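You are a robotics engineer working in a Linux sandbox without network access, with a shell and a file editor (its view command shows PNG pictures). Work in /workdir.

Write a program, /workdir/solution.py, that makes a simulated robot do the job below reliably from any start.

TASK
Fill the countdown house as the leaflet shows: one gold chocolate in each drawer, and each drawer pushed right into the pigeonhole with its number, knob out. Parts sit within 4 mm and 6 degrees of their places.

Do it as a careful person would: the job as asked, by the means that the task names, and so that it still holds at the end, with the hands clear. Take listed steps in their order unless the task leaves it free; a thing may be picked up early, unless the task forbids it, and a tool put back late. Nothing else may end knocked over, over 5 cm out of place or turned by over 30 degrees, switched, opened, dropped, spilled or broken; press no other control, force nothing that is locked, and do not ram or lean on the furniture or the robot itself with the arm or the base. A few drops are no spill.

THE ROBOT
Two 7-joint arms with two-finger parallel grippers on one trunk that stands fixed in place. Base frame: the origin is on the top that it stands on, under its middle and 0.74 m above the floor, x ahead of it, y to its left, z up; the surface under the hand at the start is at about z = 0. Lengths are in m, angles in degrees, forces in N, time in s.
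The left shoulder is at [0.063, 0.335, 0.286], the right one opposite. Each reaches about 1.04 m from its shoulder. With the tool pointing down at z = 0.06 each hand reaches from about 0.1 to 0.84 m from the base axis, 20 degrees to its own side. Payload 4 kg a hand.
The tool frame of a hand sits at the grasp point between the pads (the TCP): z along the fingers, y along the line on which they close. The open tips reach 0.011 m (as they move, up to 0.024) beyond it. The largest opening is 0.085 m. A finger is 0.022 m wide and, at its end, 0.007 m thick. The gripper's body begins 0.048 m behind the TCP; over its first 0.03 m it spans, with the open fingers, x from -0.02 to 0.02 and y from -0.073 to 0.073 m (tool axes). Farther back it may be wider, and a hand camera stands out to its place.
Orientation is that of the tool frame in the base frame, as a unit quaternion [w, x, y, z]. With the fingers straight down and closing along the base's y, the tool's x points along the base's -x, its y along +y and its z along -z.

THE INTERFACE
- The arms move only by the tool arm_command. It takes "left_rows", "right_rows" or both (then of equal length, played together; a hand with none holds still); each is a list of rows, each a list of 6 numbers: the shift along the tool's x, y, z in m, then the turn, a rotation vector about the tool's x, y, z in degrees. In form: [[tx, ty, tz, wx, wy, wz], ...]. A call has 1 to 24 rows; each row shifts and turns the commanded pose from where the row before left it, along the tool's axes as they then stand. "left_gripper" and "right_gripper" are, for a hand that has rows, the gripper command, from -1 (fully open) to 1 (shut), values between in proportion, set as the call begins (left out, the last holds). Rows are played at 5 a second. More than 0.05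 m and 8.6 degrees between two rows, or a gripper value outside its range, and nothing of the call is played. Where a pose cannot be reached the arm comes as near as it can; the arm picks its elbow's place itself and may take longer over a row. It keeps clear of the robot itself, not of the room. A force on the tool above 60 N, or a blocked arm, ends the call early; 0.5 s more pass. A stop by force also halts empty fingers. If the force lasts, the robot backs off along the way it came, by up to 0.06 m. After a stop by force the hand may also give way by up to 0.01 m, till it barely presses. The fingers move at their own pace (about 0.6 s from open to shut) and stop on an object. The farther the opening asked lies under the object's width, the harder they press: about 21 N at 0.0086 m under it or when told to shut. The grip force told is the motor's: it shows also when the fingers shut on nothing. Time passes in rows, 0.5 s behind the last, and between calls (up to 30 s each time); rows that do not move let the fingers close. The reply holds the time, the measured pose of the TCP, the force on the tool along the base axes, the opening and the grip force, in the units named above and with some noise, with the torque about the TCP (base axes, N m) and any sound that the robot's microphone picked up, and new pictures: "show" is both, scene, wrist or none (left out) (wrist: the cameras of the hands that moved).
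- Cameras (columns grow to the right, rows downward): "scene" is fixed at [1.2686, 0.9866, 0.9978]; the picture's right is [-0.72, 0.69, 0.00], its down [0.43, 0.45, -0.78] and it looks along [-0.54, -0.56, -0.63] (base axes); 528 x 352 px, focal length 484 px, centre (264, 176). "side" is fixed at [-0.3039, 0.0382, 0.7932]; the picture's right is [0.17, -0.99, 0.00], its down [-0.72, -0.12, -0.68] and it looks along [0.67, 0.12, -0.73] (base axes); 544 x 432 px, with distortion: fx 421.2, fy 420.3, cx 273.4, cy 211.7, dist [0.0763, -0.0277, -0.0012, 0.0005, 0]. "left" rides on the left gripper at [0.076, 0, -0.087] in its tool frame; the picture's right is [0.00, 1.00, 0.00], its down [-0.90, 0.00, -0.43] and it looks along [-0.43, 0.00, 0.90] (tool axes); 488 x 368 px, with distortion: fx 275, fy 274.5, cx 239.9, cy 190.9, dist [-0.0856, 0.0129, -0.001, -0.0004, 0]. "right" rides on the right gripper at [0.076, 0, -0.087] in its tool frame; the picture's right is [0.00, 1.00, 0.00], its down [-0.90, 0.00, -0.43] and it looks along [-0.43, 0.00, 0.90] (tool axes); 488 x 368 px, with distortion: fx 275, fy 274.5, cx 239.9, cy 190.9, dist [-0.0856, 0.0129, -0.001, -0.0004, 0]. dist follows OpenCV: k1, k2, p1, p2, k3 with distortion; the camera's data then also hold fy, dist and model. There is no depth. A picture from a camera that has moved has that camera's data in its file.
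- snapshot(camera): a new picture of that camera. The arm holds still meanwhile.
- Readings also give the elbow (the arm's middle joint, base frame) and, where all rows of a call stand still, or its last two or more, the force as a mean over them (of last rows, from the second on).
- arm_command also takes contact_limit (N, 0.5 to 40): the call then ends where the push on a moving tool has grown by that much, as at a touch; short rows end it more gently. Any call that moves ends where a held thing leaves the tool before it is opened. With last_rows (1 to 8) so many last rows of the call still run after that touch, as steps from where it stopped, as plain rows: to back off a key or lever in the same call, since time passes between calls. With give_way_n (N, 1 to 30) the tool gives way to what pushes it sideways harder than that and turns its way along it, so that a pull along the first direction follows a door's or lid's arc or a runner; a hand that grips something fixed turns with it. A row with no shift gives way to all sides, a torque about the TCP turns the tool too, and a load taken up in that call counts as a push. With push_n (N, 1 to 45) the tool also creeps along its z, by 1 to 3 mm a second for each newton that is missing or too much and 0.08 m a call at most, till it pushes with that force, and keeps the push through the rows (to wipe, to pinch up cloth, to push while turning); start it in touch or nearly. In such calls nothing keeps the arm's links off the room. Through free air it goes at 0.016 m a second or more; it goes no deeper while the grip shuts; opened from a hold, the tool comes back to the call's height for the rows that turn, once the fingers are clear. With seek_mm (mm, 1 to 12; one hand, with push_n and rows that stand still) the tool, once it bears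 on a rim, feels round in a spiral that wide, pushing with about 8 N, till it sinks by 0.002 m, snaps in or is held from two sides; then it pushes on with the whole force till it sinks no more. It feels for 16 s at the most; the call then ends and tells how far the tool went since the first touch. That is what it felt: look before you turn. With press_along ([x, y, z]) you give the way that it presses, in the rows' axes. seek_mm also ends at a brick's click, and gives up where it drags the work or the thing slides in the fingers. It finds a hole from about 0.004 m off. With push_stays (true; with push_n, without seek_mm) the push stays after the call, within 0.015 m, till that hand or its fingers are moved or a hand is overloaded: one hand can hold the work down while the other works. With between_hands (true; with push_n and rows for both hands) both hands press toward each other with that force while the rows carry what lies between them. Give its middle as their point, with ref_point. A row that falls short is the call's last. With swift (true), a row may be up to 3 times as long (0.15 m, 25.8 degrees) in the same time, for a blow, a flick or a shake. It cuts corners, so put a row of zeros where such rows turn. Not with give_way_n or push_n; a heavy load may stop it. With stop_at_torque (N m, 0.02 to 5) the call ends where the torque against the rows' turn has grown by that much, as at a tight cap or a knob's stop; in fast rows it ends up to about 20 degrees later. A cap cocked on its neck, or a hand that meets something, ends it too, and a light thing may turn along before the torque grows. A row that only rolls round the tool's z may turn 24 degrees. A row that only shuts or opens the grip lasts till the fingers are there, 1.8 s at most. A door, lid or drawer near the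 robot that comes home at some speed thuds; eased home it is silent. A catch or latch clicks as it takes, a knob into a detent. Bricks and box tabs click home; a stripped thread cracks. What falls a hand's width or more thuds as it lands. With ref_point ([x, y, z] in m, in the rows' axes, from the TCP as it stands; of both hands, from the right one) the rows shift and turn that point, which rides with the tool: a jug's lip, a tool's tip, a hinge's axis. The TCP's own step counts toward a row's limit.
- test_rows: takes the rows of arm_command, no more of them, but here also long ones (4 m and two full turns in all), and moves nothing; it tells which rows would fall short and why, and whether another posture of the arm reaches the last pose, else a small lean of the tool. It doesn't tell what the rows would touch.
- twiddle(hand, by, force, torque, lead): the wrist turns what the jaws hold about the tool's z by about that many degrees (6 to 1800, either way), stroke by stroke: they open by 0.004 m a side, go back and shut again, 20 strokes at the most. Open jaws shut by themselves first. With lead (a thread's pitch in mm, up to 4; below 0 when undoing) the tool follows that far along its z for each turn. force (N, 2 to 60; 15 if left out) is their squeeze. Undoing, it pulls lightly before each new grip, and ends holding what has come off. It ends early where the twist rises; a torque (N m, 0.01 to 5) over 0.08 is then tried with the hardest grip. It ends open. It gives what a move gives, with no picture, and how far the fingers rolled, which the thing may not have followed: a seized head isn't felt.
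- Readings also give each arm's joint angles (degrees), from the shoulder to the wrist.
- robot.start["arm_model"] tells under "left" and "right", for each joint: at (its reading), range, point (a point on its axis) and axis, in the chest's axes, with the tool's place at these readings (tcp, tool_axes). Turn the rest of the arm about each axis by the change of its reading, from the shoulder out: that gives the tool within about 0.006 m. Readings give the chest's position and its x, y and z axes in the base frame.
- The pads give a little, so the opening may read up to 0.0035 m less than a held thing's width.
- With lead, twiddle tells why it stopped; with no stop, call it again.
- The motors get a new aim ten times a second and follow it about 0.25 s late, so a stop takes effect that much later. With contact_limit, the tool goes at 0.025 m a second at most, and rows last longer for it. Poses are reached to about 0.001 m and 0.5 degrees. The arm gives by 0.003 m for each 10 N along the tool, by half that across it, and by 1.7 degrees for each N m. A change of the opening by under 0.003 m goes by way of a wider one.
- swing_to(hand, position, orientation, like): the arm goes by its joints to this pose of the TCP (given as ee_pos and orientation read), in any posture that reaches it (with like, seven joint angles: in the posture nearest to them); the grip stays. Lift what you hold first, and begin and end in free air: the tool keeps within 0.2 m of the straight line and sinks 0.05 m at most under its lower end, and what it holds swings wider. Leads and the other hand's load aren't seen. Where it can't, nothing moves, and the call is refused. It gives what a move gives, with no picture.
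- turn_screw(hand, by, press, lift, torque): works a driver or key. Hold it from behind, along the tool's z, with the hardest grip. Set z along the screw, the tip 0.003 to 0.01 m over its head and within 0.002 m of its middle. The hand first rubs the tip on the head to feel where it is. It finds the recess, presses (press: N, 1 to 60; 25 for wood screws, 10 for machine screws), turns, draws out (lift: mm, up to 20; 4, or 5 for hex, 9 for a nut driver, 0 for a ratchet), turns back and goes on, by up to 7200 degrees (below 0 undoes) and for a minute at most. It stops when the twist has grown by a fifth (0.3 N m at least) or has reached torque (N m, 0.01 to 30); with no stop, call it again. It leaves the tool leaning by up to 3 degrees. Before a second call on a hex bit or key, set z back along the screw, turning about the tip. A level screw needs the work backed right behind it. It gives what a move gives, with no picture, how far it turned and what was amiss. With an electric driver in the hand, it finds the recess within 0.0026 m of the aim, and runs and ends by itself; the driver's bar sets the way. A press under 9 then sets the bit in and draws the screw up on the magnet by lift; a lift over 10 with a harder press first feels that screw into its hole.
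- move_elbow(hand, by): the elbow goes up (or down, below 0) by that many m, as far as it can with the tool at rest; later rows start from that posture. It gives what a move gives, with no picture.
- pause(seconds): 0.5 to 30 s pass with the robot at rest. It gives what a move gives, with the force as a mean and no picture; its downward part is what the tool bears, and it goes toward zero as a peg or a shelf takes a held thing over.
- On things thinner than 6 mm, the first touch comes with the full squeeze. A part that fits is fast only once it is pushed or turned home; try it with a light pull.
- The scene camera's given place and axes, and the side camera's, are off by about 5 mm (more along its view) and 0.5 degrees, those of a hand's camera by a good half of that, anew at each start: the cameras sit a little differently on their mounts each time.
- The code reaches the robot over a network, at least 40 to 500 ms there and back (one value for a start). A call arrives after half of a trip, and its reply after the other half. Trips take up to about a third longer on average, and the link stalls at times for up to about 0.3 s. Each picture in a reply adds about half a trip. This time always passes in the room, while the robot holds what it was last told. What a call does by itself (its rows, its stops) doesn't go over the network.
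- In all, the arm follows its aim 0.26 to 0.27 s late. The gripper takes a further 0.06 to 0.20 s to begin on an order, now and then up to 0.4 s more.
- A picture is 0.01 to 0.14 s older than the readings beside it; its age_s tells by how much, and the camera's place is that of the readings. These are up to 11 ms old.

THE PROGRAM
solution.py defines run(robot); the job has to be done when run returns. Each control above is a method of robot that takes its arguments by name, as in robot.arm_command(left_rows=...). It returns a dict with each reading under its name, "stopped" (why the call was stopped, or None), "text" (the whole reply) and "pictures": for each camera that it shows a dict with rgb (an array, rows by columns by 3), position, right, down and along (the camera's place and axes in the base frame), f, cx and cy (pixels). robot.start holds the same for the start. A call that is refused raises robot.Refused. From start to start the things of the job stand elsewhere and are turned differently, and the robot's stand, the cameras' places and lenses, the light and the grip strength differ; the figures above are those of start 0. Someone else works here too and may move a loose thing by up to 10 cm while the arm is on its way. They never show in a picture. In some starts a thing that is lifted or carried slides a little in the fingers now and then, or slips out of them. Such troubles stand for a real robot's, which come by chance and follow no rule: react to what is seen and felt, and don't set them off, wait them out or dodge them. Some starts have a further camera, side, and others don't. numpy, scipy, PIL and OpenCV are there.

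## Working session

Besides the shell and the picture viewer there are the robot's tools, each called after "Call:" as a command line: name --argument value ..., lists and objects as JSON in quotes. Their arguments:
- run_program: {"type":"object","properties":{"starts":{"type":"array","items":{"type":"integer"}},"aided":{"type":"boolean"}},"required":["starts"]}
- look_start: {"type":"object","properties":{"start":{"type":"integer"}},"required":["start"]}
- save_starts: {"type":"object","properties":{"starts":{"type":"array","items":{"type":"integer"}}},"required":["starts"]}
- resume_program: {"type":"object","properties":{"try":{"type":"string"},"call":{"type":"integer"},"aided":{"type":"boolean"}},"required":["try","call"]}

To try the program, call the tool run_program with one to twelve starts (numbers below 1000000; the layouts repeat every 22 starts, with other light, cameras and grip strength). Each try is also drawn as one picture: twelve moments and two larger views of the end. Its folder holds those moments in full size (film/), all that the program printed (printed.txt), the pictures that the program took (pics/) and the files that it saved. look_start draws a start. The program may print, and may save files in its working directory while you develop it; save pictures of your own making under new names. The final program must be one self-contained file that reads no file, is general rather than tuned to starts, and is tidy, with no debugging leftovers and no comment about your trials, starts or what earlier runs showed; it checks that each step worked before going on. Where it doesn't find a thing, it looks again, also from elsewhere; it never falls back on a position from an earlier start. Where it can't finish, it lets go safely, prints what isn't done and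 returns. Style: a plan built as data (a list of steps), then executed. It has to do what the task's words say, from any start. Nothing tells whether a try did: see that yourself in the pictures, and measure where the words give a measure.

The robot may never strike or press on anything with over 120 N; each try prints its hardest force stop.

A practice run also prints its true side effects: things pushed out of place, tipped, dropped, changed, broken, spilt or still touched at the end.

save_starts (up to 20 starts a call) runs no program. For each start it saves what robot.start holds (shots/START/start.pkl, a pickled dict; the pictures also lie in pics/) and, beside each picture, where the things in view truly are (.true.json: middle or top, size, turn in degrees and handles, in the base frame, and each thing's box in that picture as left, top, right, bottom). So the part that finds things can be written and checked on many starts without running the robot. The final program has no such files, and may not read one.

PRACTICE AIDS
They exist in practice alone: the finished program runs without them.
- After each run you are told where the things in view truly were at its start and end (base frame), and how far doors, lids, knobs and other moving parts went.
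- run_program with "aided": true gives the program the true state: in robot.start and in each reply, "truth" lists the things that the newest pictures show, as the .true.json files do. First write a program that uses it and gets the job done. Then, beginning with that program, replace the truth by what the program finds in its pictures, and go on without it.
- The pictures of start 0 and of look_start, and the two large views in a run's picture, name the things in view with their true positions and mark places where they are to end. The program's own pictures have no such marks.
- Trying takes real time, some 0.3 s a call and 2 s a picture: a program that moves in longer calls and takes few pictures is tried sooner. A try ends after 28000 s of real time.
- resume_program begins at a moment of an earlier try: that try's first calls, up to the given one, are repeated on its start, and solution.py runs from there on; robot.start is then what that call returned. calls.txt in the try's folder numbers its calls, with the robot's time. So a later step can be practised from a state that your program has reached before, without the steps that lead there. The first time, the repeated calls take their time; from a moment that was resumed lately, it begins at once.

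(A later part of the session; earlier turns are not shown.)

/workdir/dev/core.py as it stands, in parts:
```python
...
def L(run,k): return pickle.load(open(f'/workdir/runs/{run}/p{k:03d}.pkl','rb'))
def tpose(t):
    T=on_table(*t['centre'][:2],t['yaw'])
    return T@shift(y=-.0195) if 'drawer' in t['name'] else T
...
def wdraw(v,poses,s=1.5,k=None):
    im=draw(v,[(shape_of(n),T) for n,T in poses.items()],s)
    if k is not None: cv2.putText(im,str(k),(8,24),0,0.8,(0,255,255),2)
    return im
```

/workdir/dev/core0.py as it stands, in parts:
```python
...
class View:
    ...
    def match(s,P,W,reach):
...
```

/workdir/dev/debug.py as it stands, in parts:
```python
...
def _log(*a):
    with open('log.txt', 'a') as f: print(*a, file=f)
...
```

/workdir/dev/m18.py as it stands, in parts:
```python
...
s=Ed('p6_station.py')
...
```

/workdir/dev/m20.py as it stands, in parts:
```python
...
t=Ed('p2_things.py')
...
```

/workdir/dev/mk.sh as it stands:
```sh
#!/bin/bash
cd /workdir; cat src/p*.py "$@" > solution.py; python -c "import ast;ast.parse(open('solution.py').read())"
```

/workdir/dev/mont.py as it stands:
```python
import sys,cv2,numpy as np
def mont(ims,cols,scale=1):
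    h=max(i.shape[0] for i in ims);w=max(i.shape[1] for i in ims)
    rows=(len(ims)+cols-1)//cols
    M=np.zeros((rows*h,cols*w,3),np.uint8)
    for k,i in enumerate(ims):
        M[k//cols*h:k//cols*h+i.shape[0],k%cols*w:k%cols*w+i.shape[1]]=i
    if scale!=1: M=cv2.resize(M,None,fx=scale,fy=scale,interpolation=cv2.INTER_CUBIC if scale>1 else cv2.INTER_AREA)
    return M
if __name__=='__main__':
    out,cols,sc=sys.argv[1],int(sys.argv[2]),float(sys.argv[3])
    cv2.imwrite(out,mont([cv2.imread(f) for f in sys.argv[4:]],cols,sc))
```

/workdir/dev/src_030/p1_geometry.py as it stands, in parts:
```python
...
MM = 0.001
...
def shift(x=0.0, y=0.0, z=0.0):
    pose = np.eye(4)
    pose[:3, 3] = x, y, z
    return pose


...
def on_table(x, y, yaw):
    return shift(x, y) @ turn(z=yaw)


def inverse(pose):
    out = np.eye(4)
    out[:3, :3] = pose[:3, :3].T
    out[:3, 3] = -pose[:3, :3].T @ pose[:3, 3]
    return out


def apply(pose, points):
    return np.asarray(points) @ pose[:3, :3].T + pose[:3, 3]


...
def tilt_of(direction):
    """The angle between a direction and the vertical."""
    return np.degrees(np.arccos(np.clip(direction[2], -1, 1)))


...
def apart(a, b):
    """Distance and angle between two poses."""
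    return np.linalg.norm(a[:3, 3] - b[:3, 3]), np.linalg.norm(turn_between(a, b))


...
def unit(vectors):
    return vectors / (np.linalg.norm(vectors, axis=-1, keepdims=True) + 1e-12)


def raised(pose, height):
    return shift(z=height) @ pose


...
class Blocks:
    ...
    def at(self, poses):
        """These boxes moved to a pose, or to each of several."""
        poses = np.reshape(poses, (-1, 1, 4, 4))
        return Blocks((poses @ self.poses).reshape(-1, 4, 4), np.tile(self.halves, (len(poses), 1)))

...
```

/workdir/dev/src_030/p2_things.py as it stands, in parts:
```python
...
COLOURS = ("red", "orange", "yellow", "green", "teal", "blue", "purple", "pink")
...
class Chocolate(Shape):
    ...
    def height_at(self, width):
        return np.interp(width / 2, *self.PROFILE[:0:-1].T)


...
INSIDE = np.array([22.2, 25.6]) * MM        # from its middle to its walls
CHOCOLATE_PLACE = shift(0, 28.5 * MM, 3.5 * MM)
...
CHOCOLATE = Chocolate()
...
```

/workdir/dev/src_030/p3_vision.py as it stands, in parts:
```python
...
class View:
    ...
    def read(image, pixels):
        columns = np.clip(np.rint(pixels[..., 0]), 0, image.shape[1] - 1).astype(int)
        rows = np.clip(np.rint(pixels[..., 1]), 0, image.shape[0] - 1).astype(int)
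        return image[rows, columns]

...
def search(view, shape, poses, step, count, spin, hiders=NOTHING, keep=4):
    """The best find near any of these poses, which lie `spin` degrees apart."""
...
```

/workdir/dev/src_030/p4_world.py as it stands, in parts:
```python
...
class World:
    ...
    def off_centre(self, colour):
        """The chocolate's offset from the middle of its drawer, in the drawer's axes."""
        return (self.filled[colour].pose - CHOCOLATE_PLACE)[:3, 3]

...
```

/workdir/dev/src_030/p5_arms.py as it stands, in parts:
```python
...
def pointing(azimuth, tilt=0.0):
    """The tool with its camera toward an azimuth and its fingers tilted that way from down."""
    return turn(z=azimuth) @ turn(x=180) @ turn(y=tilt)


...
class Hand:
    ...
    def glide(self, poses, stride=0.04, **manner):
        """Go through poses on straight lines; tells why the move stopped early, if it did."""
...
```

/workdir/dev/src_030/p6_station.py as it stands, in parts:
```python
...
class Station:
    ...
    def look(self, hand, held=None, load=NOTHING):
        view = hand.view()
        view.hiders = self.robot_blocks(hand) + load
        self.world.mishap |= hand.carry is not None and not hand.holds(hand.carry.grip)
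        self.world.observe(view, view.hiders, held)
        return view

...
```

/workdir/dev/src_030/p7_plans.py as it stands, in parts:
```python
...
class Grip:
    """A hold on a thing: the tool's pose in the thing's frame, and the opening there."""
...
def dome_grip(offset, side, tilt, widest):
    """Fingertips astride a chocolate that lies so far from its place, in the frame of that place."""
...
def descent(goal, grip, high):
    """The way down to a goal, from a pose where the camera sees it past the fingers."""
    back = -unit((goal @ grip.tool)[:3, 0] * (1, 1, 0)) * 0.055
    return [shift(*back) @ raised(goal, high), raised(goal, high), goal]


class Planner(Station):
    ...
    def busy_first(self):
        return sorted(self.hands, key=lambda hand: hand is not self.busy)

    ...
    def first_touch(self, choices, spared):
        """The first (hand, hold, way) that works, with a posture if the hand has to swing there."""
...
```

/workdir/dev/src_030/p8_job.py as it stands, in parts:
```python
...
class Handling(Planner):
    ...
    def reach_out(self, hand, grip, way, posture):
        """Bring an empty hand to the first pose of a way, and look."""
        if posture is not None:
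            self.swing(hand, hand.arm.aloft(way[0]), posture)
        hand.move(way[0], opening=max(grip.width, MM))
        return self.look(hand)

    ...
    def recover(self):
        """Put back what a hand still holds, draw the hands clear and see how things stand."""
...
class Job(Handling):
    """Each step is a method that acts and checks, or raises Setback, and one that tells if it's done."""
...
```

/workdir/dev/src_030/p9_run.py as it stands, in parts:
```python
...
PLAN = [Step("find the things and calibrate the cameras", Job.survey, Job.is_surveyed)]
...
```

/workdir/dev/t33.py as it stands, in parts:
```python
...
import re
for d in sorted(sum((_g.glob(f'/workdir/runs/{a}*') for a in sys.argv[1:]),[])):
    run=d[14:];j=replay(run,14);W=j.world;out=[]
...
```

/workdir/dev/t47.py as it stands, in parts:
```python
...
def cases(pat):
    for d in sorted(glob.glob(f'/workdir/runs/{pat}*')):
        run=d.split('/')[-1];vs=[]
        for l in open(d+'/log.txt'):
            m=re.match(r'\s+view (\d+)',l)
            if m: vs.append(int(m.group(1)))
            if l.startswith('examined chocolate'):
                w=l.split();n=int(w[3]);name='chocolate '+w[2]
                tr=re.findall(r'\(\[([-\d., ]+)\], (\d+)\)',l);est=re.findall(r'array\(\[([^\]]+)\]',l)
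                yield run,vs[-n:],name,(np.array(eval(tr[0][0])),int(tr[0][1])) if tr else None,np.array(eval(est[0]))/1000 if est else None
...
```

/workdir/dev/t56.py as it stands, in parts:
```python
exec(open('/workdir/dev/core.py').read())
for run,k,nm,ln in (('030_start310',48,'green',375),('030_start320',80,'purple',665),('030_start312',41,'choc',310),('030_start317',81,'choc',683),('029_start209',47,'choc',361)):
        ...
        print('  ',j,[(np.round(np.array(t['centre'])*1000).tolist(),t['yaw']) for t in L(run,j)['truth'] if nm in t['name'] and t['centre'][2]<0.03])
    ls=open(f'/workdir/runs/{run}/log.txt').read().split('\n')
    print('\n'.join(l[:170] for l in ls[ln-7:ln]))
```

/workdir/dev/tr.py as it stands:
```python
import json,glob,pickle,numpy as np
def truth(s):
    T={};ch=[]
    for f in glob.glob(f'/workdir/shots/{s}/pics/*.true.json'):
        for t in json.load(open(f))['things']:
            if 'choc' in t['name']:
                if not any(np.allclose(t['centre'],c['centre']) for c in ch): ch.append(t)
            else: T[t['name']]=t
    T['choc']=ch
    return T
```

```bash
cd /workdir; cat > dev/t57.py <<'E'
exec(open('/workdir/dev/core.py').read())
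import re,glob
np.set_printoptions(precision=1)
for d in sorted(sum((glob.glob(f'/workdir/runs/{a}*') for a in sys.argv[1:]),[])):
    run=d[14:];ls=open(d+'/log.txt').read().split('\n');v=0
    for i,l in enumerate(ls):
        m=re.match(r'\s+view (\d+)',l)
        if m: v=int(m.group(1))
        if l.startswith('STEP'): col=[c for c in COLOURS if ' '+c+' ' in l]
        if l.startswith('pinch '):
            j=next(k for k in range(i,len(ls)) if 'view' in ls[k])
            if j-i<6: continue
            A,B=L(run,v)['truth'],L(run,v+1)['truth']
            def get(T):
                dr=[t for t in T if t['name'].startswith(col[0])][0]
                ch=[t for t in T if 'choc' in t['name'] and np.linalg.norm(np.subtract(t['centre'],dr['centre']))<.03]
                return tpose(dr)@CHOCOLATE_PLACE,(np.array(ch[0]['centre']) if ch else None)
            (Pa,ca),(Pb,cb)=get(A),get(B)
            if ca is None or cb is None: continue
            R=Pa[:3,:3].T
            pos=lambda l:np.array(re.search(r'\[([^\]]*)\]',l).group(1).split(),float)
            f=re.findall(r'\[([^\]]*)\]',ls[i+3])[2]
            print(run,col[0][:3],'w',l.split()[2][:4],'off',(R@(ca-Pa[:3,3])*1000)[:2],'hand',(R@(pos(ls[i+3])-pos(ls[i+1])))[:2],'choc',(R@(cb-ca)*1000)[:2],'drawer',(R@(Pb-Pa)[:3,3]*1000)[:2],'end',(apply(inverse(Pb),cb)*1000)[:2],f)
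E
python dev/t57.py 029 030 031
```

```text
029_start198 red w 12.0 off [2.4 9.5] hand [-1.6 -9.7] choc [-2.3 -5.4] drawer [0. 0.] end [0.2 4.2] -0.5, 0.2, 3.5
029_start198 red w 14.4 off [0.2 4.2] hand [ 1.  -5.2] choc [ 1.7 -4.8] drawer [ 1.1 -0.9] end [0.7 0.2] 0.8, -0.8, 2.4
029_start198 yel w 12.0 off [-2.7 -0.4] hand [1.9 0.3] choc [2.  0.4] drawer [0. 0.] end [-0.7  0. ] 1.8, 0.0, 3.7
029_start198 blu w 12.0 off [-1.  0.] hand [1.6 0.3] choc [1. 1.] drawer [0. 0.] end [0. 1.] 1.9, 0.6, 2.2
029_start201 ora w 18.0 off [3.8 0.3] hand [-3.5  0.2] choc [0. 0.] drawer [0. 0.] end [3.8 0.3] -0.2, -0.3, 3.0
029_start201 ora w 18.0 off [3.8 0.3] hand [-6.1  0.2] choc [-0.7 -2.7] drawer [0. 0.] end [ 3.1 -2.5] -1.4, -1.1, 3.3
029_start201 ora w 18.0 off [ 3.1 -2.5] hand [-4.8  4.7] choc [-2.2  5.7] drawer [0.5 1.4] end [0.3 1.8] -0.4, 1.1, 3.0
029_start201 ora w 17.8 off [1.5 3.7] hand [-2.  -4.2] choc [-1.1 -7.7] drawer [-0.6 -1.4] end [ 1.  -2.7] -1.6, -1.0, 2.9
029_start201 blu w 18.0 off [2.7 0.5] hand [-4.9  0.1] choc [-2.8 -0.2] drawer [0. 0.] end [-0.1  0.2] -0.5, -0.3, 2.1
029_start206 tea w 18.0 off [-6.3 -1.2] hand [8.4 1.8] choc [5.3 3. ] drawer [0. 0.] end [-1.   1.8] 0.1, -1.6, 2.5
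029_start209 red w 18.0 off [3.4 0.4] hand [-3.9 -0.1] choc [-3.6 -4. ] drawer [-0.3 -0.9] end [ 0.2 -2.7] -0.2, 0.4, 2.3
029_start209 ora w 18.0 off [ 2.9 -0.5] hand [-5.3  0.3] choc [-3.8 -1.9] drawer [-0.3 -0.9] end [-0.6 -1.4] -1.6, 1.3, 3.0
029_start209 gre w 18.0 off [2.4 1.8] hand [-2.9 -1.3] choc [-2.5 -4.4] drawer [-0.3 -1. ] end [ 0.3 -1.7] -1.4, 1.7, 3.0
029_start214 ora w 10.3 off [ 3.1 10.8] hand [ -3. -11.] choc [-3.7 -6.6] drawer [0. 0.] end [-0.6  4.1] -1.1, -0.8, 3.0
029_start214 ora w 15.1 off [-0.6  4.1] hand [ 1.4 -7.2] choc [ 2.4 -6.3] drawer [1.1 0.9] end [ 0.6 -3. ] -0.2, -0.3, 3.4
029_start214 ora w 17.1 off [ 0.6 -3. ] hand [-1.1  3.3] choc [-0.7  3.1] drawer [0. 0.] end [-0.1  0.1] 0.3, 1.3, 2.5
029_start214 ora w 12.0 off [-0.2  6.1] hand [ 0.3 -6.6] choc [ 0.5 -4.1] drawer [0. 0.] end [0.3 2. ] 0.7, -1.2, 2.3
029_start214 gre w 12.0 off [-2.1 -0.3] hand [1.9 1.4] choc [0. 0.] drawer [0. 0.] end [-2.1 -0.3] 0.2, 0.5, 2.4
029_start214 tea w 12.0 off [-1.8  1.3] hand [ 2.8 -1.2] choc [ 0.9 -1.1] drawer [0. 0.] end [-0.9  0.2] -0.2, -1.1, 2.6
030_start309 blu w 12.0 off [2.4 0.6] hand [-2.1  0.1] choc [-0.6 -0.8] drawer [0. 0.] end [ 1.8 -0.2] -1.1, 0.7, 4.7
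030_start312 ora w 12.0 off [-2.6  0.1] hand [ 3.3 -0.3] choc [ 0.7 -0.7] drawer [0. 0.] end [-1.9 -0.6] 0.1, -0.4, 3.9
030_start312 yel w 12.0 off [ 1.8 -0.7] hand [-2.2 -0.5] choc [ 0.5 -0.8] drawer [0. 0.] end [ 2.3 -1.5] -1.3, -0.9, 3.0
030_start312 tea w 12.0 off [ 1.  -0.6] hand [-1.8  0.5] choc [0. 0.] drawer [0. 0.] end [ 1.  -0.6] -1.2, -0.3, 3.0
030_start312 pin w 12.0 off [1.1 0.2] hand [-2. -0.] choc [0. 0.] drawer [0. 0.] end [1.1 0.2] -0.6, -0.6, 2.4
030_start314 gre w 17.1 off [1.7 3.1] hand [-2.2 -4.3] choc [-2.  -3.6] drawer [-0.7  0.7] end [ 0.4 -1.2] -0.8, -0.5, 3.4
030_start317 blu w 18.0 off [ 3.4 -0.4] hand [-3.9  0.5] choc [-1.9  2.5] drawer [0. 0.] end [1.4 2.1] 0.5, 0.3, 2.4
030_start320 tea w 18.0 off [2.2 2. ] hand [-3.2 -0.8] choc [-3.8  1.7] drawer [-1.6  1.2] end [0.  2.4] -0.6, 1.7, 3.3
030_start321 ora w 18.0 off [3.9 0.1] hand [-4.2 -0.2] choc [-3.5  0.7] drawer [0. 0.] end [0.3 0.8] 0.5, 0.3, 2.3
030_start321 gre w 12.0 off [0.4 4. ] hand [-1.1 -3.9] choc [-0.8 -3.5] drawer [0. 0.] end [-0.4  0.5] -0.7, 1.0, 3.7
030_start321 blu w 12.0 off [-10.1  -2.2] hand [9.9 1.8] choc [4.3 2.7] drawer [0. 0.] end [-5.8  0.6] -0.5, -1.1, 5.1
030_start321 blu w 18.0 off [-5.8  0.6] hand [ 5.7 -1.2] choc [ 3.9 -1.7] drawer [0. 0.] end [-1.9 -1.2] -0.5, -0.5, 3.7
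030_start321 blu w 12.0 off [-1.5  1.1] hand [ 2.3 -1.2] choc [1.9 0.7] drawer [0. 0.] end [0.3 1.8] 0.0, -0.4, 2.4
031_start311 red w 12.0 off [-2.   0.2] hand [2.9 0.3] choc [1.4 1.4] drawer [0. 0.] end [-0.5  1.6] 0.6, -0.4, 3.3
031_start311 yel w 12.0 off [0.7 1.7] hand [ 0.1 -1.6] choc [0. 0.] drawer [0. 0.] end [0.7 1.7] 0.0, -0.4, 2.5
031_start311 yel w 12.0 off [2.4 9.2] hand [-1.8 -7.7] choc [-1.5  1.7] drawer [0. 0.] end [ 0.9 10.9] -0.3, -0.2, 2.0
031_start311 yel w 15.4 off [ 0.9 10.9] hand [-0.5 -8.4] choc [-0.3  1. ] drawer [1.  0.3] end [-0.3 11.6] -0.4, 0.6, 3.1
031_start311 yel w 16.3 off [-0.3 11.6] hand [ -0.3 -11.8] choc [-0.3  1. ] drawer [-1.1 -0.3] end [ 0.7 12.8] 0.6, 1.1, 2.6
031_start311 yel w 15.4 off [-0.2 13. ] hand [  0.2 -16.8] choc [  1.3 -12.7] drawer [0.8 0.8] end [ 0.4 -0.4] 0.8, -1.1, 2.4
031_start311 tea w 12.0 off [-1.7 -0.6] hand [4.7 0.2] choc [ 0.9 -0.4] drawer [0. 0.] end [-0.8 -1. ] -0.4, -1.8, 3.1
031_start311 pin w 12.0 off [ 1.5 -0.1] hand [-5.5  0.3] choc [-1.9  2.1] drawer [0. 0.] end [-0.4  2. ] -1.0, -0.1, 2.8
031_start316 blu w 18.0 off [ 2.9 -1.9] hand [-3.2  1.9] choc [0. 0.] drawer [-0.1 -2. ] end [3. 0.] -0.2, 1.0, 2.8
031_start316 blu w 18.0 off [ 3. -0.] hand [-5.9  2.3] choc [-1.  3.] drawer [0. 1.] end [2. 2.] -0.4, 0.0, 4.2
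031_start316 blu w 18.0 off [2. 2.] hand [-4.8 -3.4] choc [-1. -4.] drawer [0. 0.] end [ 1. -2.] -0.1, -1.1, 2.8
031_start319 ora w 17.1 off [3.1 2.6] hand [-2.9 -2.5] choc [-1.  -3.9] drawer [0. 0.] end [ 2.1 -1.3] -0.3, 0.6, -1.0
031_start323 yel w 14.3 off [-0.8  8.9] hand [ 1.1 -8.5] choc [ 0.5 -0.9] drawer [-0.2 -0. ] end [0. 8.] -0.1, -0.1, 3.1
031_start323 yel w 16.3 off [0. 8.] hand [ -0.4 -11.3] choc [-2.1 -6.8] drawer [-1.6 -7.6] end [-0.4  8.9] 0.1, -1.5, 3.6
031_start323 yel w 16.4 off [-0.4  8.9] hand [ -0.3 -12.7] choc [-1.1 -8.5] drawer [-1.6 -7.6] end [0. 8.] -1.3, -0.3, 4.3
031_start323 yel w 16.3 off [0. 8.] hand [ -0.8 -11.2] choc [-1.1 -8.5] drawer [-1.1 -8.5] end [0. 8.] -0.8, -2.1, 3.7
031_start323 yel w 16.4 off [0. 8.] hand [  0.5 -12. ] choc [  0.3 -11.2] drawer [  1.2 -10.7] end [-0.9  7.5] -0.2, -1.9, 3.5
031_start323 yel w 16.4 off [-0.9  7.5] hand [  0.8 -10.2] choc [ 0.7 -9.8] drawer [-0.2 -8.1] end [0.1 5.8] -0.4, -0.5, 3.3
031_start323 yel w 16.4 off [0.1 5.8] hand [-0.1 -9.7] choc [ 1.1 -8.5] drawer [ 0.5 -7.6] end [0.8 4.9] 0.9, -1.4, 1.4
031_start323 yel w 16.3 off [0.8 4.9] hand [-0.6 -7.9] choc [-0.8 -7.2] drawer [ 0.1 -6.7] end [-0.1  4.4] -0.4, -2.0, 3.2
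031_start323 yel w 16.4 off [-0.1  4.4] hand [ 0.2 -8.2] choc [ 0.1 -6.7] drawer [-0.2 -5.8] end [0.1 3.5] 0.0, -0.7, 4.5
031_start323 yel w 16.4 off [0.1 3.5] hand [-0.3 -7.4] choc [-0.7 -7.2] drawer [ 0.  -6.7] end [-0.5  3.1] 0.0, -1.7, 3.8
031_start323 yel w 17.1 off [-0.5  3.1] hand [ 0.4 -6.3] choc [ 0.9 -6.3] drawer [ 0.  -2.2] end [ 0.4 -0.9] -0.4, -1.6, 2.9
031_start324 yel w 18.0 off [-4.5  0.6] hand [5.8 0. ] choc [4.4 2.4] drawer [0.4 0.9] end [-0.5  2.2] 0.4, 0.1, 2.8
031_start324 blu w 18.0 off [-2.9  1.4] hand [ 2.9 -0.7] choc [3.2 1.7] drawer [0.2 2. ] end [0.1 1. ] 1.3, 0.1, 3.4
031_start325 yel w 12.0 off [1.6 1.5] hand [-2.4 -1.8] choc [-0.9 -2.1] drawer [0. 0.] end [ 0.7 -0.5] -0.7, -0.6, 3.3
031_start325 gre w 12.0 off [1.3 0.1] hand [-1.4  0.1] choc [-1.4  0.1] drawer [0. 0.] end [-0.1  0.2] -1.0, 0.5, 2.6
031_start325 blu w 12.0 off [2.1 0.8] hand [-2.4  0.3] choc [-0.8 -0.7] drawer [0. 0.] end [1.3 0.1] -0.7, -0.2, 2.9
031_start325 pur w 12.0 off [-1.3  1.6] hand [ 1.6 -1.5] choc [1.4 0.1] drawer [0. 0.] end [0.2 1.6] 0.4, -0.1, 3.4
031_start326 pur w 18.0 off [ 2.5 -0.4] hand [-4.   0.1] choc [-3.5 -0.8] drawer [0. 0.] end [-1.  -1.3] 0.0, 0.7, 2.0
031_start328 red w 14.5 off [-2.3 -3.4] hand [3.5 4.8] choc [2.7 5.2] drawer [0. 0.] end [0.3 1.8] 0.0, -0.3, 3.6
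031_start328 gre w 18.0 off [ 2.8 -0.2] hand [-3.2  0.4] choc [-2.2 -0.2] drawer [0. 0.] end [ 0.5 -0.4] -0.7, 1.1, 2.8
031_start328 tea w 18.0 off [3.2 0.5] hand [-4.7  0. ] choc [-2.2  0.3] drawer [0. 0.] end [1.  0.8] 0.2, 0.1, 2.6
```

```bash
cd /workdir; cat > dev/e14.py <<'E'

def _drag(job, colour, target, widest, press, tilt, axis, speed=0.002):
    world = job.world
    offset = world.off_centre(colour)
    place = world.poses[colour] @ CHOCOLATE_PLACE
    move = target - offset
    choices = []
    for hand in job.busy_first():
        grips = []
        for side in (0, 180):
            g = dome_grip(offset, side, 0, widest)
            g2 = dome_grip(target, side, 0, widest)
            room = INSIDE - 14 * MM - np.maximum(np.abs(offset[:2]), np.abs(target[:2]))
            ax = room.argmax()
            width = np.clip(2 * room[ax], 0, widest)
            limits = INSIDE - 12 * MM; limits[ax] -= 2 * MM + width / 2
            tips = np.r_[np.clip(offset[:2], -limits, limits), CHOCOLATE.height_at(width)]
            att = pointing(side + 90 * (ax == 0), 0)
            t = tilt * np.sign(att[:3, 0] @ move)
            if tilt:
                tips[2] += 1 * MM
                tips[:2] += (unit(att[:3, 0] * np.sign(att[:3, 0] @ move)) * 2 * MM)[:2]
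            grips.append(Grip.at(tips, pointing(side + 90 * (ax == 0), t), width, 0, 0, 0))
        choices += [(hand, grip, [pose @ grip.tool for pose in descent(place, grip, 0.042)])
                    for grip in sorted(grips, key=lambda grip: apart(place @ grip.tool, hand.pose)[1])]
    got = job.first_touch(choices, colour)
    if got is None:
        _log('NOREACH'); return
    hand, grip, way, posture = got
    job.reach_out(hand, grip, way, posture)
    def true():
        d = [t for t in _T if t['name'].startswith(colour)][0]
        P = on_table(*d['centre'][:2], d['yaw']) @ shift(y=-.0195) @ CHOCOLATE_PLACE
        c = min((t for t in _T if 'choc' in t['name']), key=lambda t: np.linalg.norm(t['centre'] - P[:3, 3]))
        return P, apply(inverse(P), c['centre'])[:2] * 1000, c['tilt']
    Pa, oa, _ = true()
    place = world.poses[colour] @ CHOCOLATE_PLACE
    dome = place @ grip.tool
    hand.move(raised(dome, 0.042)); hand.move(raised(dome, 0.025))
    hand.glide([raised(dome, -3 * MM)], 0.002, touch=2)
    high = (hand.pose - dome)[2, 3]
    p0 = hand.pose
    if press:
        hand.glide([hand.pose], press=press)
    drag = move + unit(move) * MM
    hand.glide([shift(*place[:3, :3] @ drag) @ hand.pose], speed, press=press or None)
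    p1 = hand.pose; op = hand.opening
    world.filled[colour].doubt = np.inf
    hand.move(raised(hand.pose, 0.045), way[0], stride=0.015)
    job.look(hand)
    Pb, ob, tl = true()
    R = Pa[:3, :3].T
    _log('DRAG', 'w%.0f/%.1f P%.1f t%d' % (widest * 1000, grip.width * 1000, press, tilt), 'axis', 'y' if abs((R @ dome[:3, 1])[1]) > .7 else 'x', 'high %.1f' % (high * 1000), 'from', oa, 'want', (move * 1000)[:2],
         'hand', R @ (p1 - p0)[:3, 3] * 1000, 'got', ob - oa, 'drawer', (R @ (Pb - Pa)[:3, 3] * 1000)[:2], 'tilt', tl)

def run(robot):
    job = Job(robot); colour = 'yellow'; rng = np.random.default_rng(int(robot.start['left_ee_pos'][0] * 1e4) % 1000)
    for step in PLAN[:1] + [s for s in PLAN if s.subject == (colour,)][:4]:
        for _ in range(4):
            if step.done(job, *step.subject): break
            try: step.act(job, *step.subject)
            except Setback as s: _log('SETBACK', s); job.recover()
    V = _VARIANTS
    for n in range(_COUNT):
        v = V[(n // 2) % len(V)]
        a = rng.choice([0, 90, 90, 90, 180, 270, 270, 270]) + rng.normal(0, 12)
        target = np.zeros(3) if n % 2 else np.array([6.5 * np.cos(np.radians(a)), 9 * np.sin(np.radians(a)), 0]) * MM
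        try:
            if colour not in job.world.filled: break
            if np.linalg.norm(target - job.world.off_centre(colour)) > 2 * MM:
                _drag(job, colour, target, *v, None)
        except Setback as s:
            _log('SETBACK', s); job.recover()
E
cat > dev/e15.py <<'E'
_VARIANTS = [(0.018, 3, 0), (0.018, 1, 0), (0.013, 3, 0), (0.013, 1, 0), (0.013, 1, 14), (0.013, 2, 14), (0.004, 1.5, 0)]
_COUNT = 56
E
dev/mk.sh dev/debug.py dev/e14.py dev/e15.py
```

```text
(no output)
```

Call:
run_program --starts '[323,311]' --aided true

```text
start 323: the program ran to its end; ended at 332 s after 109 calls; force stops 0; side effects: none; picture: runs/032_start323/film.png
truly, at the start (base frame, m): countdown house middle [0.212, -0.129, 0.109], turned 152.0 degrees; red little drawer middle [0.591, -0.312, 0.021], turned 127.0 degrees; gold chocolate middle [0.321, 0.062, 0.015], turned 127.0 degrees; orange little drawer middle [0.63, -0.142, 0.021], turned 123.0 degrees; gold chocolate middle [0.289, 0.105, 0.015], turned 167.0 degrees; yellow little drawer middle [0.459, -0.164, 0.021], turned 111.0 degrees; gold chocolate middle [0.257, 0.148, 0.015], turned -153.0 degrees; green little drawer middle [0.717, -0.409, 0.021], turned 123.0 degrees; gold chocolate middle [0.224, 0.192, 0.015], turned -113.0 degrees; teal little drawer middle [0.489, -0.005, 0.021], turned 109.0 degrees; gold chocolate middle [0.276, 0.028, 0.015], turned -73.0 degrees; blue little drawer middle [0.496, -0.262, 0.021], turned 111.0 degrees; gold chocolate middle [0.244, 0.072, 0.015], turned -33.0 degrees; purple little drawer middle [0.679, -0.232, 0.021], turned 150.0 degrees; gold chocolate middle [0.212, 0.115, 0.015], turned 7.0 degrees; pink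 little drawer middle [0.65, -0.361, 0.021], turned 139.0 degrees
truly, at the end (base frame, m): countdown house middle [0.212, -0.129, 0.109], turned 152.0 degrees; red little drawer middle [0.591, -0.312, 0.021], turned 127.0 degrees; gold chocolate middle [0.292, 0.07, 0.015], turned 127.0 degrees; orange little drawer middle [0.63, -0.142, 0.021], turned 123.0 degrees; gold chocolate middle [0.289, 0.105, 0.015], turned 167.0 degrees; yellow little drawer middle [0.365, -0.035, 0.021], turned 152.0 degrees; gold chocolate middle [0.256, 0.147, 0.015], turned -154.0 degrees; green little drawer middle [0.717, -0.409, 0.021], turned 123.0 degrees; gold chocolate middle [0.224, 0.192, 0.015], turned -113.0 degrees; teal little drawer middle [0.489, -0.005, 0.021], turned 109.0 degrees; gold chocolate middle [0.276, 0.028, 0.015], turned -73.0 degrees; blue little drawer middle [0.496, -0.262, 0.021], turned 111.0 degrees; gold chocolate middle [0.245, 0.072, 0.015], turned -34.0 degrees; purple little drawer middle [0.679, -0.232, 0.021], turned 150.0 degrees; gold chocolate middle [0.212, 0.115, 0.015], turned 7.0 degrees; pink little drawer middle [0.65, -0.361, 0.021], turned 139.0 degrees

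start 311: the program ran to its end; ended at 555 s after 252 calls; force stops 0; side effects: none; picture: runs/032_start311/film.png
truly, at the start (base frame, m): countdown house middle [0.247, -0.14, 0.109], turned 149.0 degrees; red little drawer middle [0.541, -0.333, 0.021], turned 136.0 degrees; gold chocolate middle [0.347, 0.071, 0.015], turned 137.0 degrees; orange little drawer middle [0.62, -0.117, 0.021], turned 125.0 degrees; gold chocolate middle [0.307, 0.108, 0.015], turned 177.0 degrees; yellow little drawer middle [0.421, -0.064, 0.021], turned 150.0 degrees; gold chocolate middle [0.268, 0.145, 0.015], turned -143.0 degrees; green little drawer middle [0.724, -0.421, 0.021], turned 125.0 degrees; gold chocolate middle [0.229, 0.181, 0.015], turned -103.0 degrees; teal little drawer middle [0.511, 0.001, 0.021], turned 141.0 degrees; gold chocolate middle [0.309, 0.03, 0.015], turned -63.0 degrees; blue little drawer middle [0.539, -0.079, 0.021], turned 125.0 degrees; gold chocolate middle [0.269, 0.067, 0.015], turned -23.0 degrees; purple little drawer middle [0.669, -0.194, 0.021], turned 113.0 degrees; gold chocolate middle [0.23, 0.104, 0.015], turned 17.0 degrees; pink little drawer middle [0.645, -0.351, 0.021], turned 147.0 degrees
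truly, at the end (base frame, m): countdown house middle [0.247, -0.14, 0.109], turned 149.0 degrees; red little drawer middle [0.541, -0.333, 0.021], turned 136.0 degrees; gold chocolate middle [0.347, 0.071, 0.015], turned 137.0 degrees; orange little drawer middle [0.62, -0.117, 0.021], turned 125.0 degrees; gold chocolate middle [0.307, 0.108, 0.015], turned 177.0 degrees; yellow little drawer middle [0.419, -0.064, 0.021], turned 149.0 degrees; gold chocolate middle [0.268, 0.145, 0.015], turned -143.0 degrees; green little drawer middle [0.724, -0.421, 0.021], turned 125.0 degrees; gold chocolate middle [0.229, 0.181, 0.015], turned -103.0 degrees; teal little drawer middle [0.511, 0.001, 0.021], turned 141.0 degrees; gold chocolate middle [0.41, -0.08, 0.015], turned -56.0 degrees; blue little drawer middle [0.539, -0.079, 0.021], turned 125.0 degrees; gold chocolate middle [0.269, 0.067, 0.015], turned -23.0 degrees; purple little drawer middle [0.669, -0.194, 0.021], turned 113.0 degrees; gold chocolate middle [0.23, 0.104, 0.015], turned 17.0 degrees; pink little drawer middle [0.645, -0.351, 0.021], turned 147.0 degrees
```

```bash
cd /workdir; for d in runs/032*; do echo $d; grep "^DRAG\|^SETB\|^NOREACH" $d/log.txt | sort -s -k2,4 | cut -c6-170; done
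```

```text
runs/032_start311
CH
CH
CH
CH
CH
CH
CH
CH
CH
CH
CH
CH
CH
CH
CH
CH
CH
CH
CH
CH
CK stopped in row 2 (right hand): the held thing left the tool
w13/13.0 P1.0 t14 axis y high 1.3 from [1.5 0.1] want [-7.5 -1. ] hand [-8.3 -2.2  0.2] got [-5.3 -0.9] drawer [0. 0.] tilt 0
w13/13.0 P1.0 t14 axis y high 0.3 from [-3.8 -0.8] want [4.  0.5] hand [4.5 1.1 0.4] got [3.9 1.2] drawer [0. 0.] tilt 0
w13/13.0 P1.0 t14 axis y high 0.9 from [ 1.2 -1.3] want [ 6.4 -2.1] hand [ 7.2 -1.6  0.3] got [4.5 0.3] drawer [0. 0.] tilt 0
w13/13.0 P1.0 t14 axis y high 0.8 from [ 5.7 -0.9] want [-6.  1.] hand [-7.4  0.8  0.3] got [-5.5  1.4] drawer [0. 0.] tilt 0
w13/13.0 P1.0 t14 axis x high 1.5 from [-0.2 -0.9] want [-0.8  8.9] hand [-1.   9.8  0.5] got [-1.5  8.4] drawer [0. 0.] tilt 0
w13/13.0 P1.0 t14 axis y high 2.2 from [1.  0.9] want [ 5.5 -0.6] hand [ 7.1 -1.7 -0.2] got [3.3 0.6] drawer [2.1 0.2] tilt 0
w13/13.0 P1.0 t14 axis y high 1.1 from [4.3 1.6] want [-5. -2.] hand [-6.1 -1.7 -0.3] got [-4.5 -0.3] drawer [0. 0.] tilt 0
w13/13.0 P2.0 t14 axis y high 1.3 from [0.2 0.4] want [6.1 0.5] hand [ 7.1  0.2 -0.8] got [7.  1.9] drawer [0. 0.] tilt 0
w13/13.0 P2.0 t14 axis y high 1.1 from [7.2 2.3] want [-7.  -2.5] hand [-8.  -3.4  0.2] got [-7.  -1.9] drawer [0. 0.] tilt 0
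w13/13.0 P2.0 t14 axis x high 1.2 from [-0.2  1.3] want [-0.5  7. ] hand [-0.1  8.7  0.3] got [-0.4  8.1] drawer [-0.3  0.9] tilt 0
w13/13.0 P3.0 t0 axis y high 1.1 from [-0.3  1.3] want [ 6.5 -0. ] hand [ 7.   0.5 -0.6] got [4.8 1.7] drawer [0. 0.] tilt 0
w13/13.0 P3.0 t0 axis y high 1.1 from [4.5 3. ] want [-5. -3.] hand [-5.2 -3.8 -0.7] got [-3.4 -2.1] drawer [0. 0.] tilt 0
w18/13.2 P3.0 t0 axis y high 1.1 from [-1.   4.4] want [-5.4 -6.2] hand [-6.3 -6.4 -0.7] got [-4.1 -4.8] drawer [0. 0.] tilt 0
w18/18.0 P3.0 t0 axis y high -0.4 from [0.5 1.8] want [-0.5 -2. ] hand [-0.8 -2.4 -0.3] got [-0.7 -2.7] drawer [0. 0.] tilt 0
w18/18.0 P3.0 t0 axis y high -0.4 from [-5.2 -0.4] want [5. 1.] hand [ 5.3  1.2 -0.5] got [4.8 1.7] drawer [0. 0.] tilt 0
w4/4.0 P1.5 t0 axis x high -0.0 from [0.2 0.4] want [-0.6  8.5] hand [ 0.1 10.1 -0.3] got [-0.2  2.2] drawer [0. 0.] tilt 0
w4/4.0 P1.5 t0 axis y high 0.4 from [-0.   2.7] want [-0.  -2.5] hand [ 0.3 -4.  -0.6] got [ 0.5 -0.9] drawer [0. 0.] tilt 0
w4/4.0 P1.5 t0 axis x high -0.0 from [-1.7  7.5] want [ 1.  -7.5] hand [ 1.5 -8.5 -0.1] got [ 0.7 -3.1] drawer [0. 0.] tilt 0
runs/032_start323
CK chocolate 3 is no longer where it was
CK chocolate 7 has been lost from sight
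CK the yellow drawer isn't as it was
CK the yellow drawer isn't as it was
```

```bash
cd /workdir; sed -n '62,140p' runs/032_start323/log.txt | grep -v "  err" | cut -c1-130; cat > dev/t58.py <<'E'
exec(open('/workdir/dev/core.py').read())
np.set_printoptions(precision=0)
run=sys.argv[1]
for k in map(int,sys.argv[2:]):
    p=L(run,k)
    print(k,p['cam'],{n[9:]:((T[:2,3]*1000).round().tolist(),round(tilt_of(T[:3,2])),round(p['world']['blur'][n]*1000,1)) for n,T in p['world']['poses'].items() if 'choc' in n})
    print('    true',[(np.array(t['centre'][:2])*1000).round().tolist() for t in p['truth'] if 'choc' in t['name']])
E
python dev/t58.py 032_start323 12 15 16 17 18 19 20
```

```text
  view 12 right
    222.3s cpu 20 right 9 [ 478.4 -156.3   98.8] [  54.   60.   66.   84.  -45.   87. -144.]  open 61.4 0N [0.4, 0.4, -0.7]  
  view 13 right
    227.2s cpu 21 right 4 [ 456.9 -163.5   39. ] [  56.   64.   64.   91.  -49.   80. -140.]  open 61.4 0N [-0.2, -0.1, 0.4]  
    229.2s cpu 21 right 2 [ 456.7 -163.8   39.3] [  56.   64.   64.   91.  -49.   80. -140.]  open 49.9 28N [0.1, -0.7, -1.1]  
    232.3s cpu 21 right 12 [388.3  10.5  59.4] [  78.   63.   60.   81.  -42.   80. -132.]  open 49.9 27N [-0.2, 0.6, 0.1]  
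  view 14 right
    235.5s cpu 21 right 9 [363.6 -37.5  51.1] [  80.   60.   60.   93.  -41.   73. -127.]  open 49.9 28N [-0.4, 0.0, -0.7]  
    237.8s cpu 21 right 9 [364.2 -37.1  39.8] [  80.   60.   59.   94.  -42.   71. -126.]  open 49.9 28N [-0.2, 0.2, -0.1] stopped
    239.2s cpu 21 right 2 [364.2 -37.1  39.7] [  80.   60.   59.   94.  -42.   71. -126.]  open 58.1 0N [-0.5, 0.5, 0.6]  
    241.2s cpu 21 right 6 [372.3 -20.1  99.5] [  80.   56.   62.   88.  -38.   79. -130.]  open 58.1 0N [0.8, 0.1, -0.1]  
  view 15 right
    245.4s cpu 22 right 10 [417.5  63.6 340.7] [  76.   40.   66.   60.  -37.   99. -140.]  open 58.1 0N [0.2, -0.2, 0.6]  
    260.9s cpu 22 right 9 [321.5  60.7  97.5] [58. 36.  3. 99. -3. 46. 98.]  open 39.8 0N [0.2, 0.6, -0.3]  
  view 16 right
SETBACK chocolate 7 has been lost from sight
    264.2s cpu 22 right 10 [320.1  60.9 340.6] [58. 22.  2. 73. -1. 85. 97.]  open 39.8 0N [-0.1, -0.2, -0.5]  
  view 17 right
    269.3s cpu 23 right 9 [245.4  71.8  99.7] [ 66.  33.   1. 104.  -1.  43.  88.]  open 39.8 0N [0.0, 0.1, 0.3]  
  view 18 right
    273.7s cpu 23 right 4 [245.1  71.5  34.3] [ 66.  40.   1. 107.  -2.  33.  89.]  open 39.8 0N [0.0, -0.9, -0.7]  
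    275.3s cpu 23 right 2 [245.2  71.6  34.4] [ 66.  40.   1. 107.  -2.  33.  89.]  open 22.2 11N [0.0, 0.0, -0.8]  
    279.3s cpu 23 right 16 [411.  -66.4  82.2] [ 38.  34.   1. 106.  -1.  40. 116.]  open 22.2 11N [-0.1, 0.0, 1.3]  
  view 19 right
held [ 0.7  1.1  0.7  0.  -0.   0. ] 1.0 0.4444444444444444 0.8
SETBACK the yellow drawer isn't as it was
    284.0s cpu 24 right 16 [244.7  70.5  53.7] [ 66.  38.   1. 107.  -2.  35.  89.]  open 22.2 12N [0.1, -0.7, 0.6]  
    286.2s cpu 24 right 7 [245.7  71.4  34.7] [ 66.  40.   1. 107.  -1.  33.  88.]  open 22.2 12N [0.0, -1.1, 0.0]  
    287.8s cpu 24 right 2 [245.8  71.5  34.8] [ 66.  40.   1. 107.  -1.  33.  88.]  open 30.8 0N [-0.5, -0.1, 0.3]  
    289.7s cpu 24 right 6 [244.7  71.   96.7] [ 67.  33.   2. 104.  -2.  43.  89.]  open 30.8 0N [-0.8, -0.8, -0.7]  
  view 20 right
    293.1s cpu 24 right 10 [244.8  70.7 340.4] [67. 18.  2. 79. -1. 83. 88.]  open 30.8 0N [-0.7, -0.1, -0.4]  
  view 21 right
    298.6s cpu 24 right 9 [258.6 149.9  96.1] [68. 41.  1. 88. -0. 51. 85.]  open 39.7 0N [-0.5, 0.2, -0.6]  
  view 22 right
    302.7s cpu 25 right 4 [256.  149.   35.2] [68. 46.  0. 91. -0. 43. 85.]  open 39.7 0N [0.8, -0.8, 0.7]  
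    304.3s cpu 25 right 2 [255.7 148.1  35.7] [68. 46.  0. 91. -0. 43. 85.]  open 22.7 9N [-0.2, -0.4, -0.6]  
    308.8s cpu 25 right 18 [414.4 -66.4  85.5] [ 36.  34.  -0. 105.   1.  40. 115.]  open 22.7 9N [0.0, -0.6, 0.8]  
  view 23 right
held [ 2.2  0.3 -0.4 -0.   0.   0. ] 1.0 0.5 0.8
SETBACK the yellow drawer isn't as it was
    313.9s cpu 25 right 18 [253.6 148.5  55.3] [68. 44.  0. 91. -1. 45. 85.]  open 22.7 9N [0.5, -0.1, 0.4]  
    316.1s cpu 25 right 7 [255.1 147.1  35.3] [68. 46.  0. 91. -1. 43. 84.]  open 22.7 9N [0.0, 0.3, 1.0] stopped in row 7 (right 
    317.9s cpu 25 right 2 [255.1 147.1  35.3] [68. 46.  0. 91. -1. 43. 84.]  open 30.8 0N [-0.6, -0.4, -0.3]  
    319.9s cpu 25 right 6 [255.4 146.7  97.8] [67. 40. -0. 89.  0. 51. 84.]  open 30.8 0N [0.1, -0.3, -0.1]  
  view 24 right
    323.3s cpu 25 right 10 [255.1 149.  339.6] [67. 29. -1. 62.  0. 89. 84.]  open 30.8 0N [-0.6, 0.4, 0.6]  
  view 25 right
    328.4s cpu 26 right 9 [213.1 115.2  98.2] [72. 36.  1. 99. -0. 45. 82.]  open 39.5 0N [0.8, 0.4, -1.1]  
  view 26 right
SETBACK chocolate 3 is no longer where it was
    331.9s cpu 26 right 10 [211.6 116.3 340. ] [72. 22.  2. 73. -1. 85. 82.]  open 39.5 0N [-0.6, 0.9, -0.3]  
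  view 27 right
12 right {' 0': ([291.0, 107.0], 0, np.float64(1.5)), ' 1': ([177.0, 161.0], 0, np.float64(1.3)), ' 2': ([226.0, 193.0], 0, np.float64(1.5)), ' 3': ([214.0, 116.0], 0, np.float64(1.5)), ' 4': ([246.0, 73.0], 0, np.float64(1.5)), ' 5': ([258.0, 150.0], 0, np.float64(1.5)), ' 6': ([278.0, 30.0], 0, np.float64(1.4)), ' 7': ([320.0, 62.0], 0, np.float64(0.7))}
    true [[321.0, 62.0], [289.0, 105.0], [257.0, 148.0], [224.0, 192.0], [276.0, 28.0], [244.0, 72.0], [212.0, 115.0]]
15 right {' 0': ([289.0, 106.0], 0, np.float64(0.6)), ' 1': ([177.0, 161.0], 0, np.float64(1.3)), ' 2': ([226.0, 193.0], 0, np.float64(1.5)), ' 3': ([214.0, 116.0], 0, np.float64(1.5)), ' 4': ([246.0, 73.0], 0, np.float64(1.5)), ' 5': ([258.0, 150.0], 0, np.float64(1.5)), ' 6': ([277.0, 29.0], 0, np.float64(0.6)), ' 7': ([320.0, 62.0], 0, np.float64(0.7))}
    true [[321.0, 62.0], [289.0, 105.0], [257.0, 148.0], [224.0, 192.0], [276.0, 28.0], [244.0, 72.0], [212.0, 115.0]]
16 right {' 0': ([289.0, 106.0], 0, np.float64(0.6)), ' 1': ([177.0, 161.0], 0, np.float64(1.3)), ' 2': ([226.0, 193.0], 0, np.float64(1.5)), ' 3': ([214.0, 116.0], 0, np.float64(1.5)), ' 4': ([245.0, 73.0], 0, np.float64(0.8)), ' 5': ([258.0, 150.0], 0, np.float64(1.5)), ' 6': ([277.0, 29.0], 0, np.float64(0.8)), ' 7': ([320.0, 62.0], 0, 1.0)}
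    true [[292.0, 70.0], [289.0, 105.0], [257.0, 148.0], [224.0, 192.0], [276.0, 28.0], [244.0, 72.0], [212.0, 115.0]]
17 right {' 0': ([290.0, 106.0], 0, np.float64(0.6)), ' 1': ([177.0, 161.0], 0, np.float64(1.3)), ' 2': ([226.0, 193.0], 0, np.float64(1.5)), ' 3': ([214.0, 116.0], 0, np.float64(1.5)), ' 4': ([245.0, 73.0], 0, np.float64(0.6)), ' 5': ([258.0, 149.0], 0, np.float64(0.6)), ' 6': ([278.0, 29.0], 0, np.float64(0.7)), ' 8': ([294.0, 71.0], 0, np.float64(0.7))}
    true [[292.0, 70.0], [289.0, 105.0], [257.0, 148.0], [224.0, 192.0], [276.0, 28.0], [244.0, 72.0], [212.0, 115.0]]
18 right {' 0': ([290.0, 106.0], 0, np.float64(0.6)), ' 1': ([177.0, 161.0], 0, np.float64(1.3)), ' 2': ([226.0, 193.0], 0, np.float64(1.5)), ' 3': ([213.0, 115.0], 0, np.float64(1.3)), ' 4': ([245.0, 73.0], 0, 1.0), ' 5': ([258.0, 149.0], 0, np.float64(0.6)), ' 6': ([278.0, 29.0], 0, np.float64(0.7)), ' 8': ([294.0, 71.0], 0, np.float64(0.7))}
    true [[292.0, 70.0], [289.0, 105.0], [257.0, 148.0], [224.0, 192.0], [276.0, 28.0], [244.0, 72.0], [212.0, 115.0]]
19 right {' 0': ([291.0, 106.0], 0, np.float64(0.8)), ' 1': ([181.0, 159.0], 0, np.float64(0.6)), ' 2': ([226.0, 193.0], 0, np.float64(0.6)), ' 3': ([213.0, 116.0], 0, np.float64(0.6)), ' 5': ([258.0, 150.0], 0, np.float64(0.7)), ' 6': ([278.0, 29.0], 0, np.float64(0.7)), ' 8': ([294.0, 71.0], 0, np.float64(0.7))}
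    true [[292.0, 70.0], [289.0, 105.0], [257.0, 148.0], [224.0, 192.0], [276.0, 28.0], [410.0, -66.0], [212.0, 115.0]]
20 right {' 0': ([291.0, 106.0], 0, np.float64(0.8)), ' 1': ([181.0, 159.0], 0, np.float64(0.6)), ' 2': ([226.0, 193.0], 0, np.float64(0.6)), ' 3': ([213.0, 116.0], 0, np.float64(0.6)), ' 5': ([258.0, 150.0], 0, np.float64(0.7)), ' 6': ([278.0, 29.0], 0, np.float64(0.7)), ' 8': ([294.0, 71.0], 0, np.float64(0.7)), ' 4': ([246.0, 73.0], 0, 2.0)}
    true [[292.0, 70.0], [289.0, 105.0], [257.0, 148.0], [224.0, 192.0], [276.0, 28.0], [245.0, 72.0], [212.0, 115.0]]
```

```bash
cd /workdir; export OMP_NUM_THREADS=1; python dev/t58.py 032_start323 25 26 27 | grep -v true | cut -c1-400; cat > dev/t59.py <<'E'
exec(open('/workdir/dev/core.py').read())
ims=[]
for k in (25,26):
    p=L('032_start323',k);v=V(p)
    q=L('032_start323',k+1)
    ims.append(wdraw(v,{n:T for n,T in q['world']['poses'].items() if 'choc' in n},1.6,k))
cv2.imwrite('/workdir/dev/a.png',np.hstack(ims))
E
python dev/t59.py
```

```text
25 right {' 0': ([290.0, 106.0], 0, np.float64(0.7)), ' 1': ([181.0, 159.0], 0, np.float64(0.6)), ' 2': ([226.0, 193.0], 0, np.float64(0.6)), ' 3': ([213.0, 116.0], 0, np.float64(0.7)), ' 6': ([278.0, 29.0], 0, np.float64(0.7)), ' 8': ([294.0, 71.0], 0, np.float64(0.7)), ' 4': ([247.0, 72.0], 0, np.float64(0.8)), ' 5': ([257.0, 147.0], 0, np.float64(0.7))}
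26 right {' 0': ([290.0, 106.0], 0, np.float64(0.7)), ' 1': ([181.0, 159.0], 0, np.float64(0.6)), ' 2': ([226.0, 193.0], 0, np.float64(0.6)), ' 3': ([213.0, 116.0], 0, 1.0), ' 6': ([278.0, 29.0], 0, np.float64(0.7)), ' 8': ([294.0, 71.0], 0, np.float64(0.7)), ' 4': ([247.0, 72.0], 0, np.float64(0.8)), ' 5': ([257.0, 147.0], 0, np.float64(0.7))}
27 right {' 0': ([290.0, 106.0], 0, np.float64(0.7)), ' 1': ([181.0, 159.0], 0, np.float64(0.6)), ' 2': ([226.0, 193.0], 0, np.float64(0.7)), ' 3': ([218.0, 113.0], 92, np.float64(0.7)), ' 6': ([278.0, 29.0], 0, np.float64(0.7)), ' 8': ([294.0, 70.0], 0, np.float64(0.9)), ' 4': ([247.0, 72.0], 0, np.float64(0.8)), ' 5': ([257.0, 147.0], 0, np.float64(0.7))}
```

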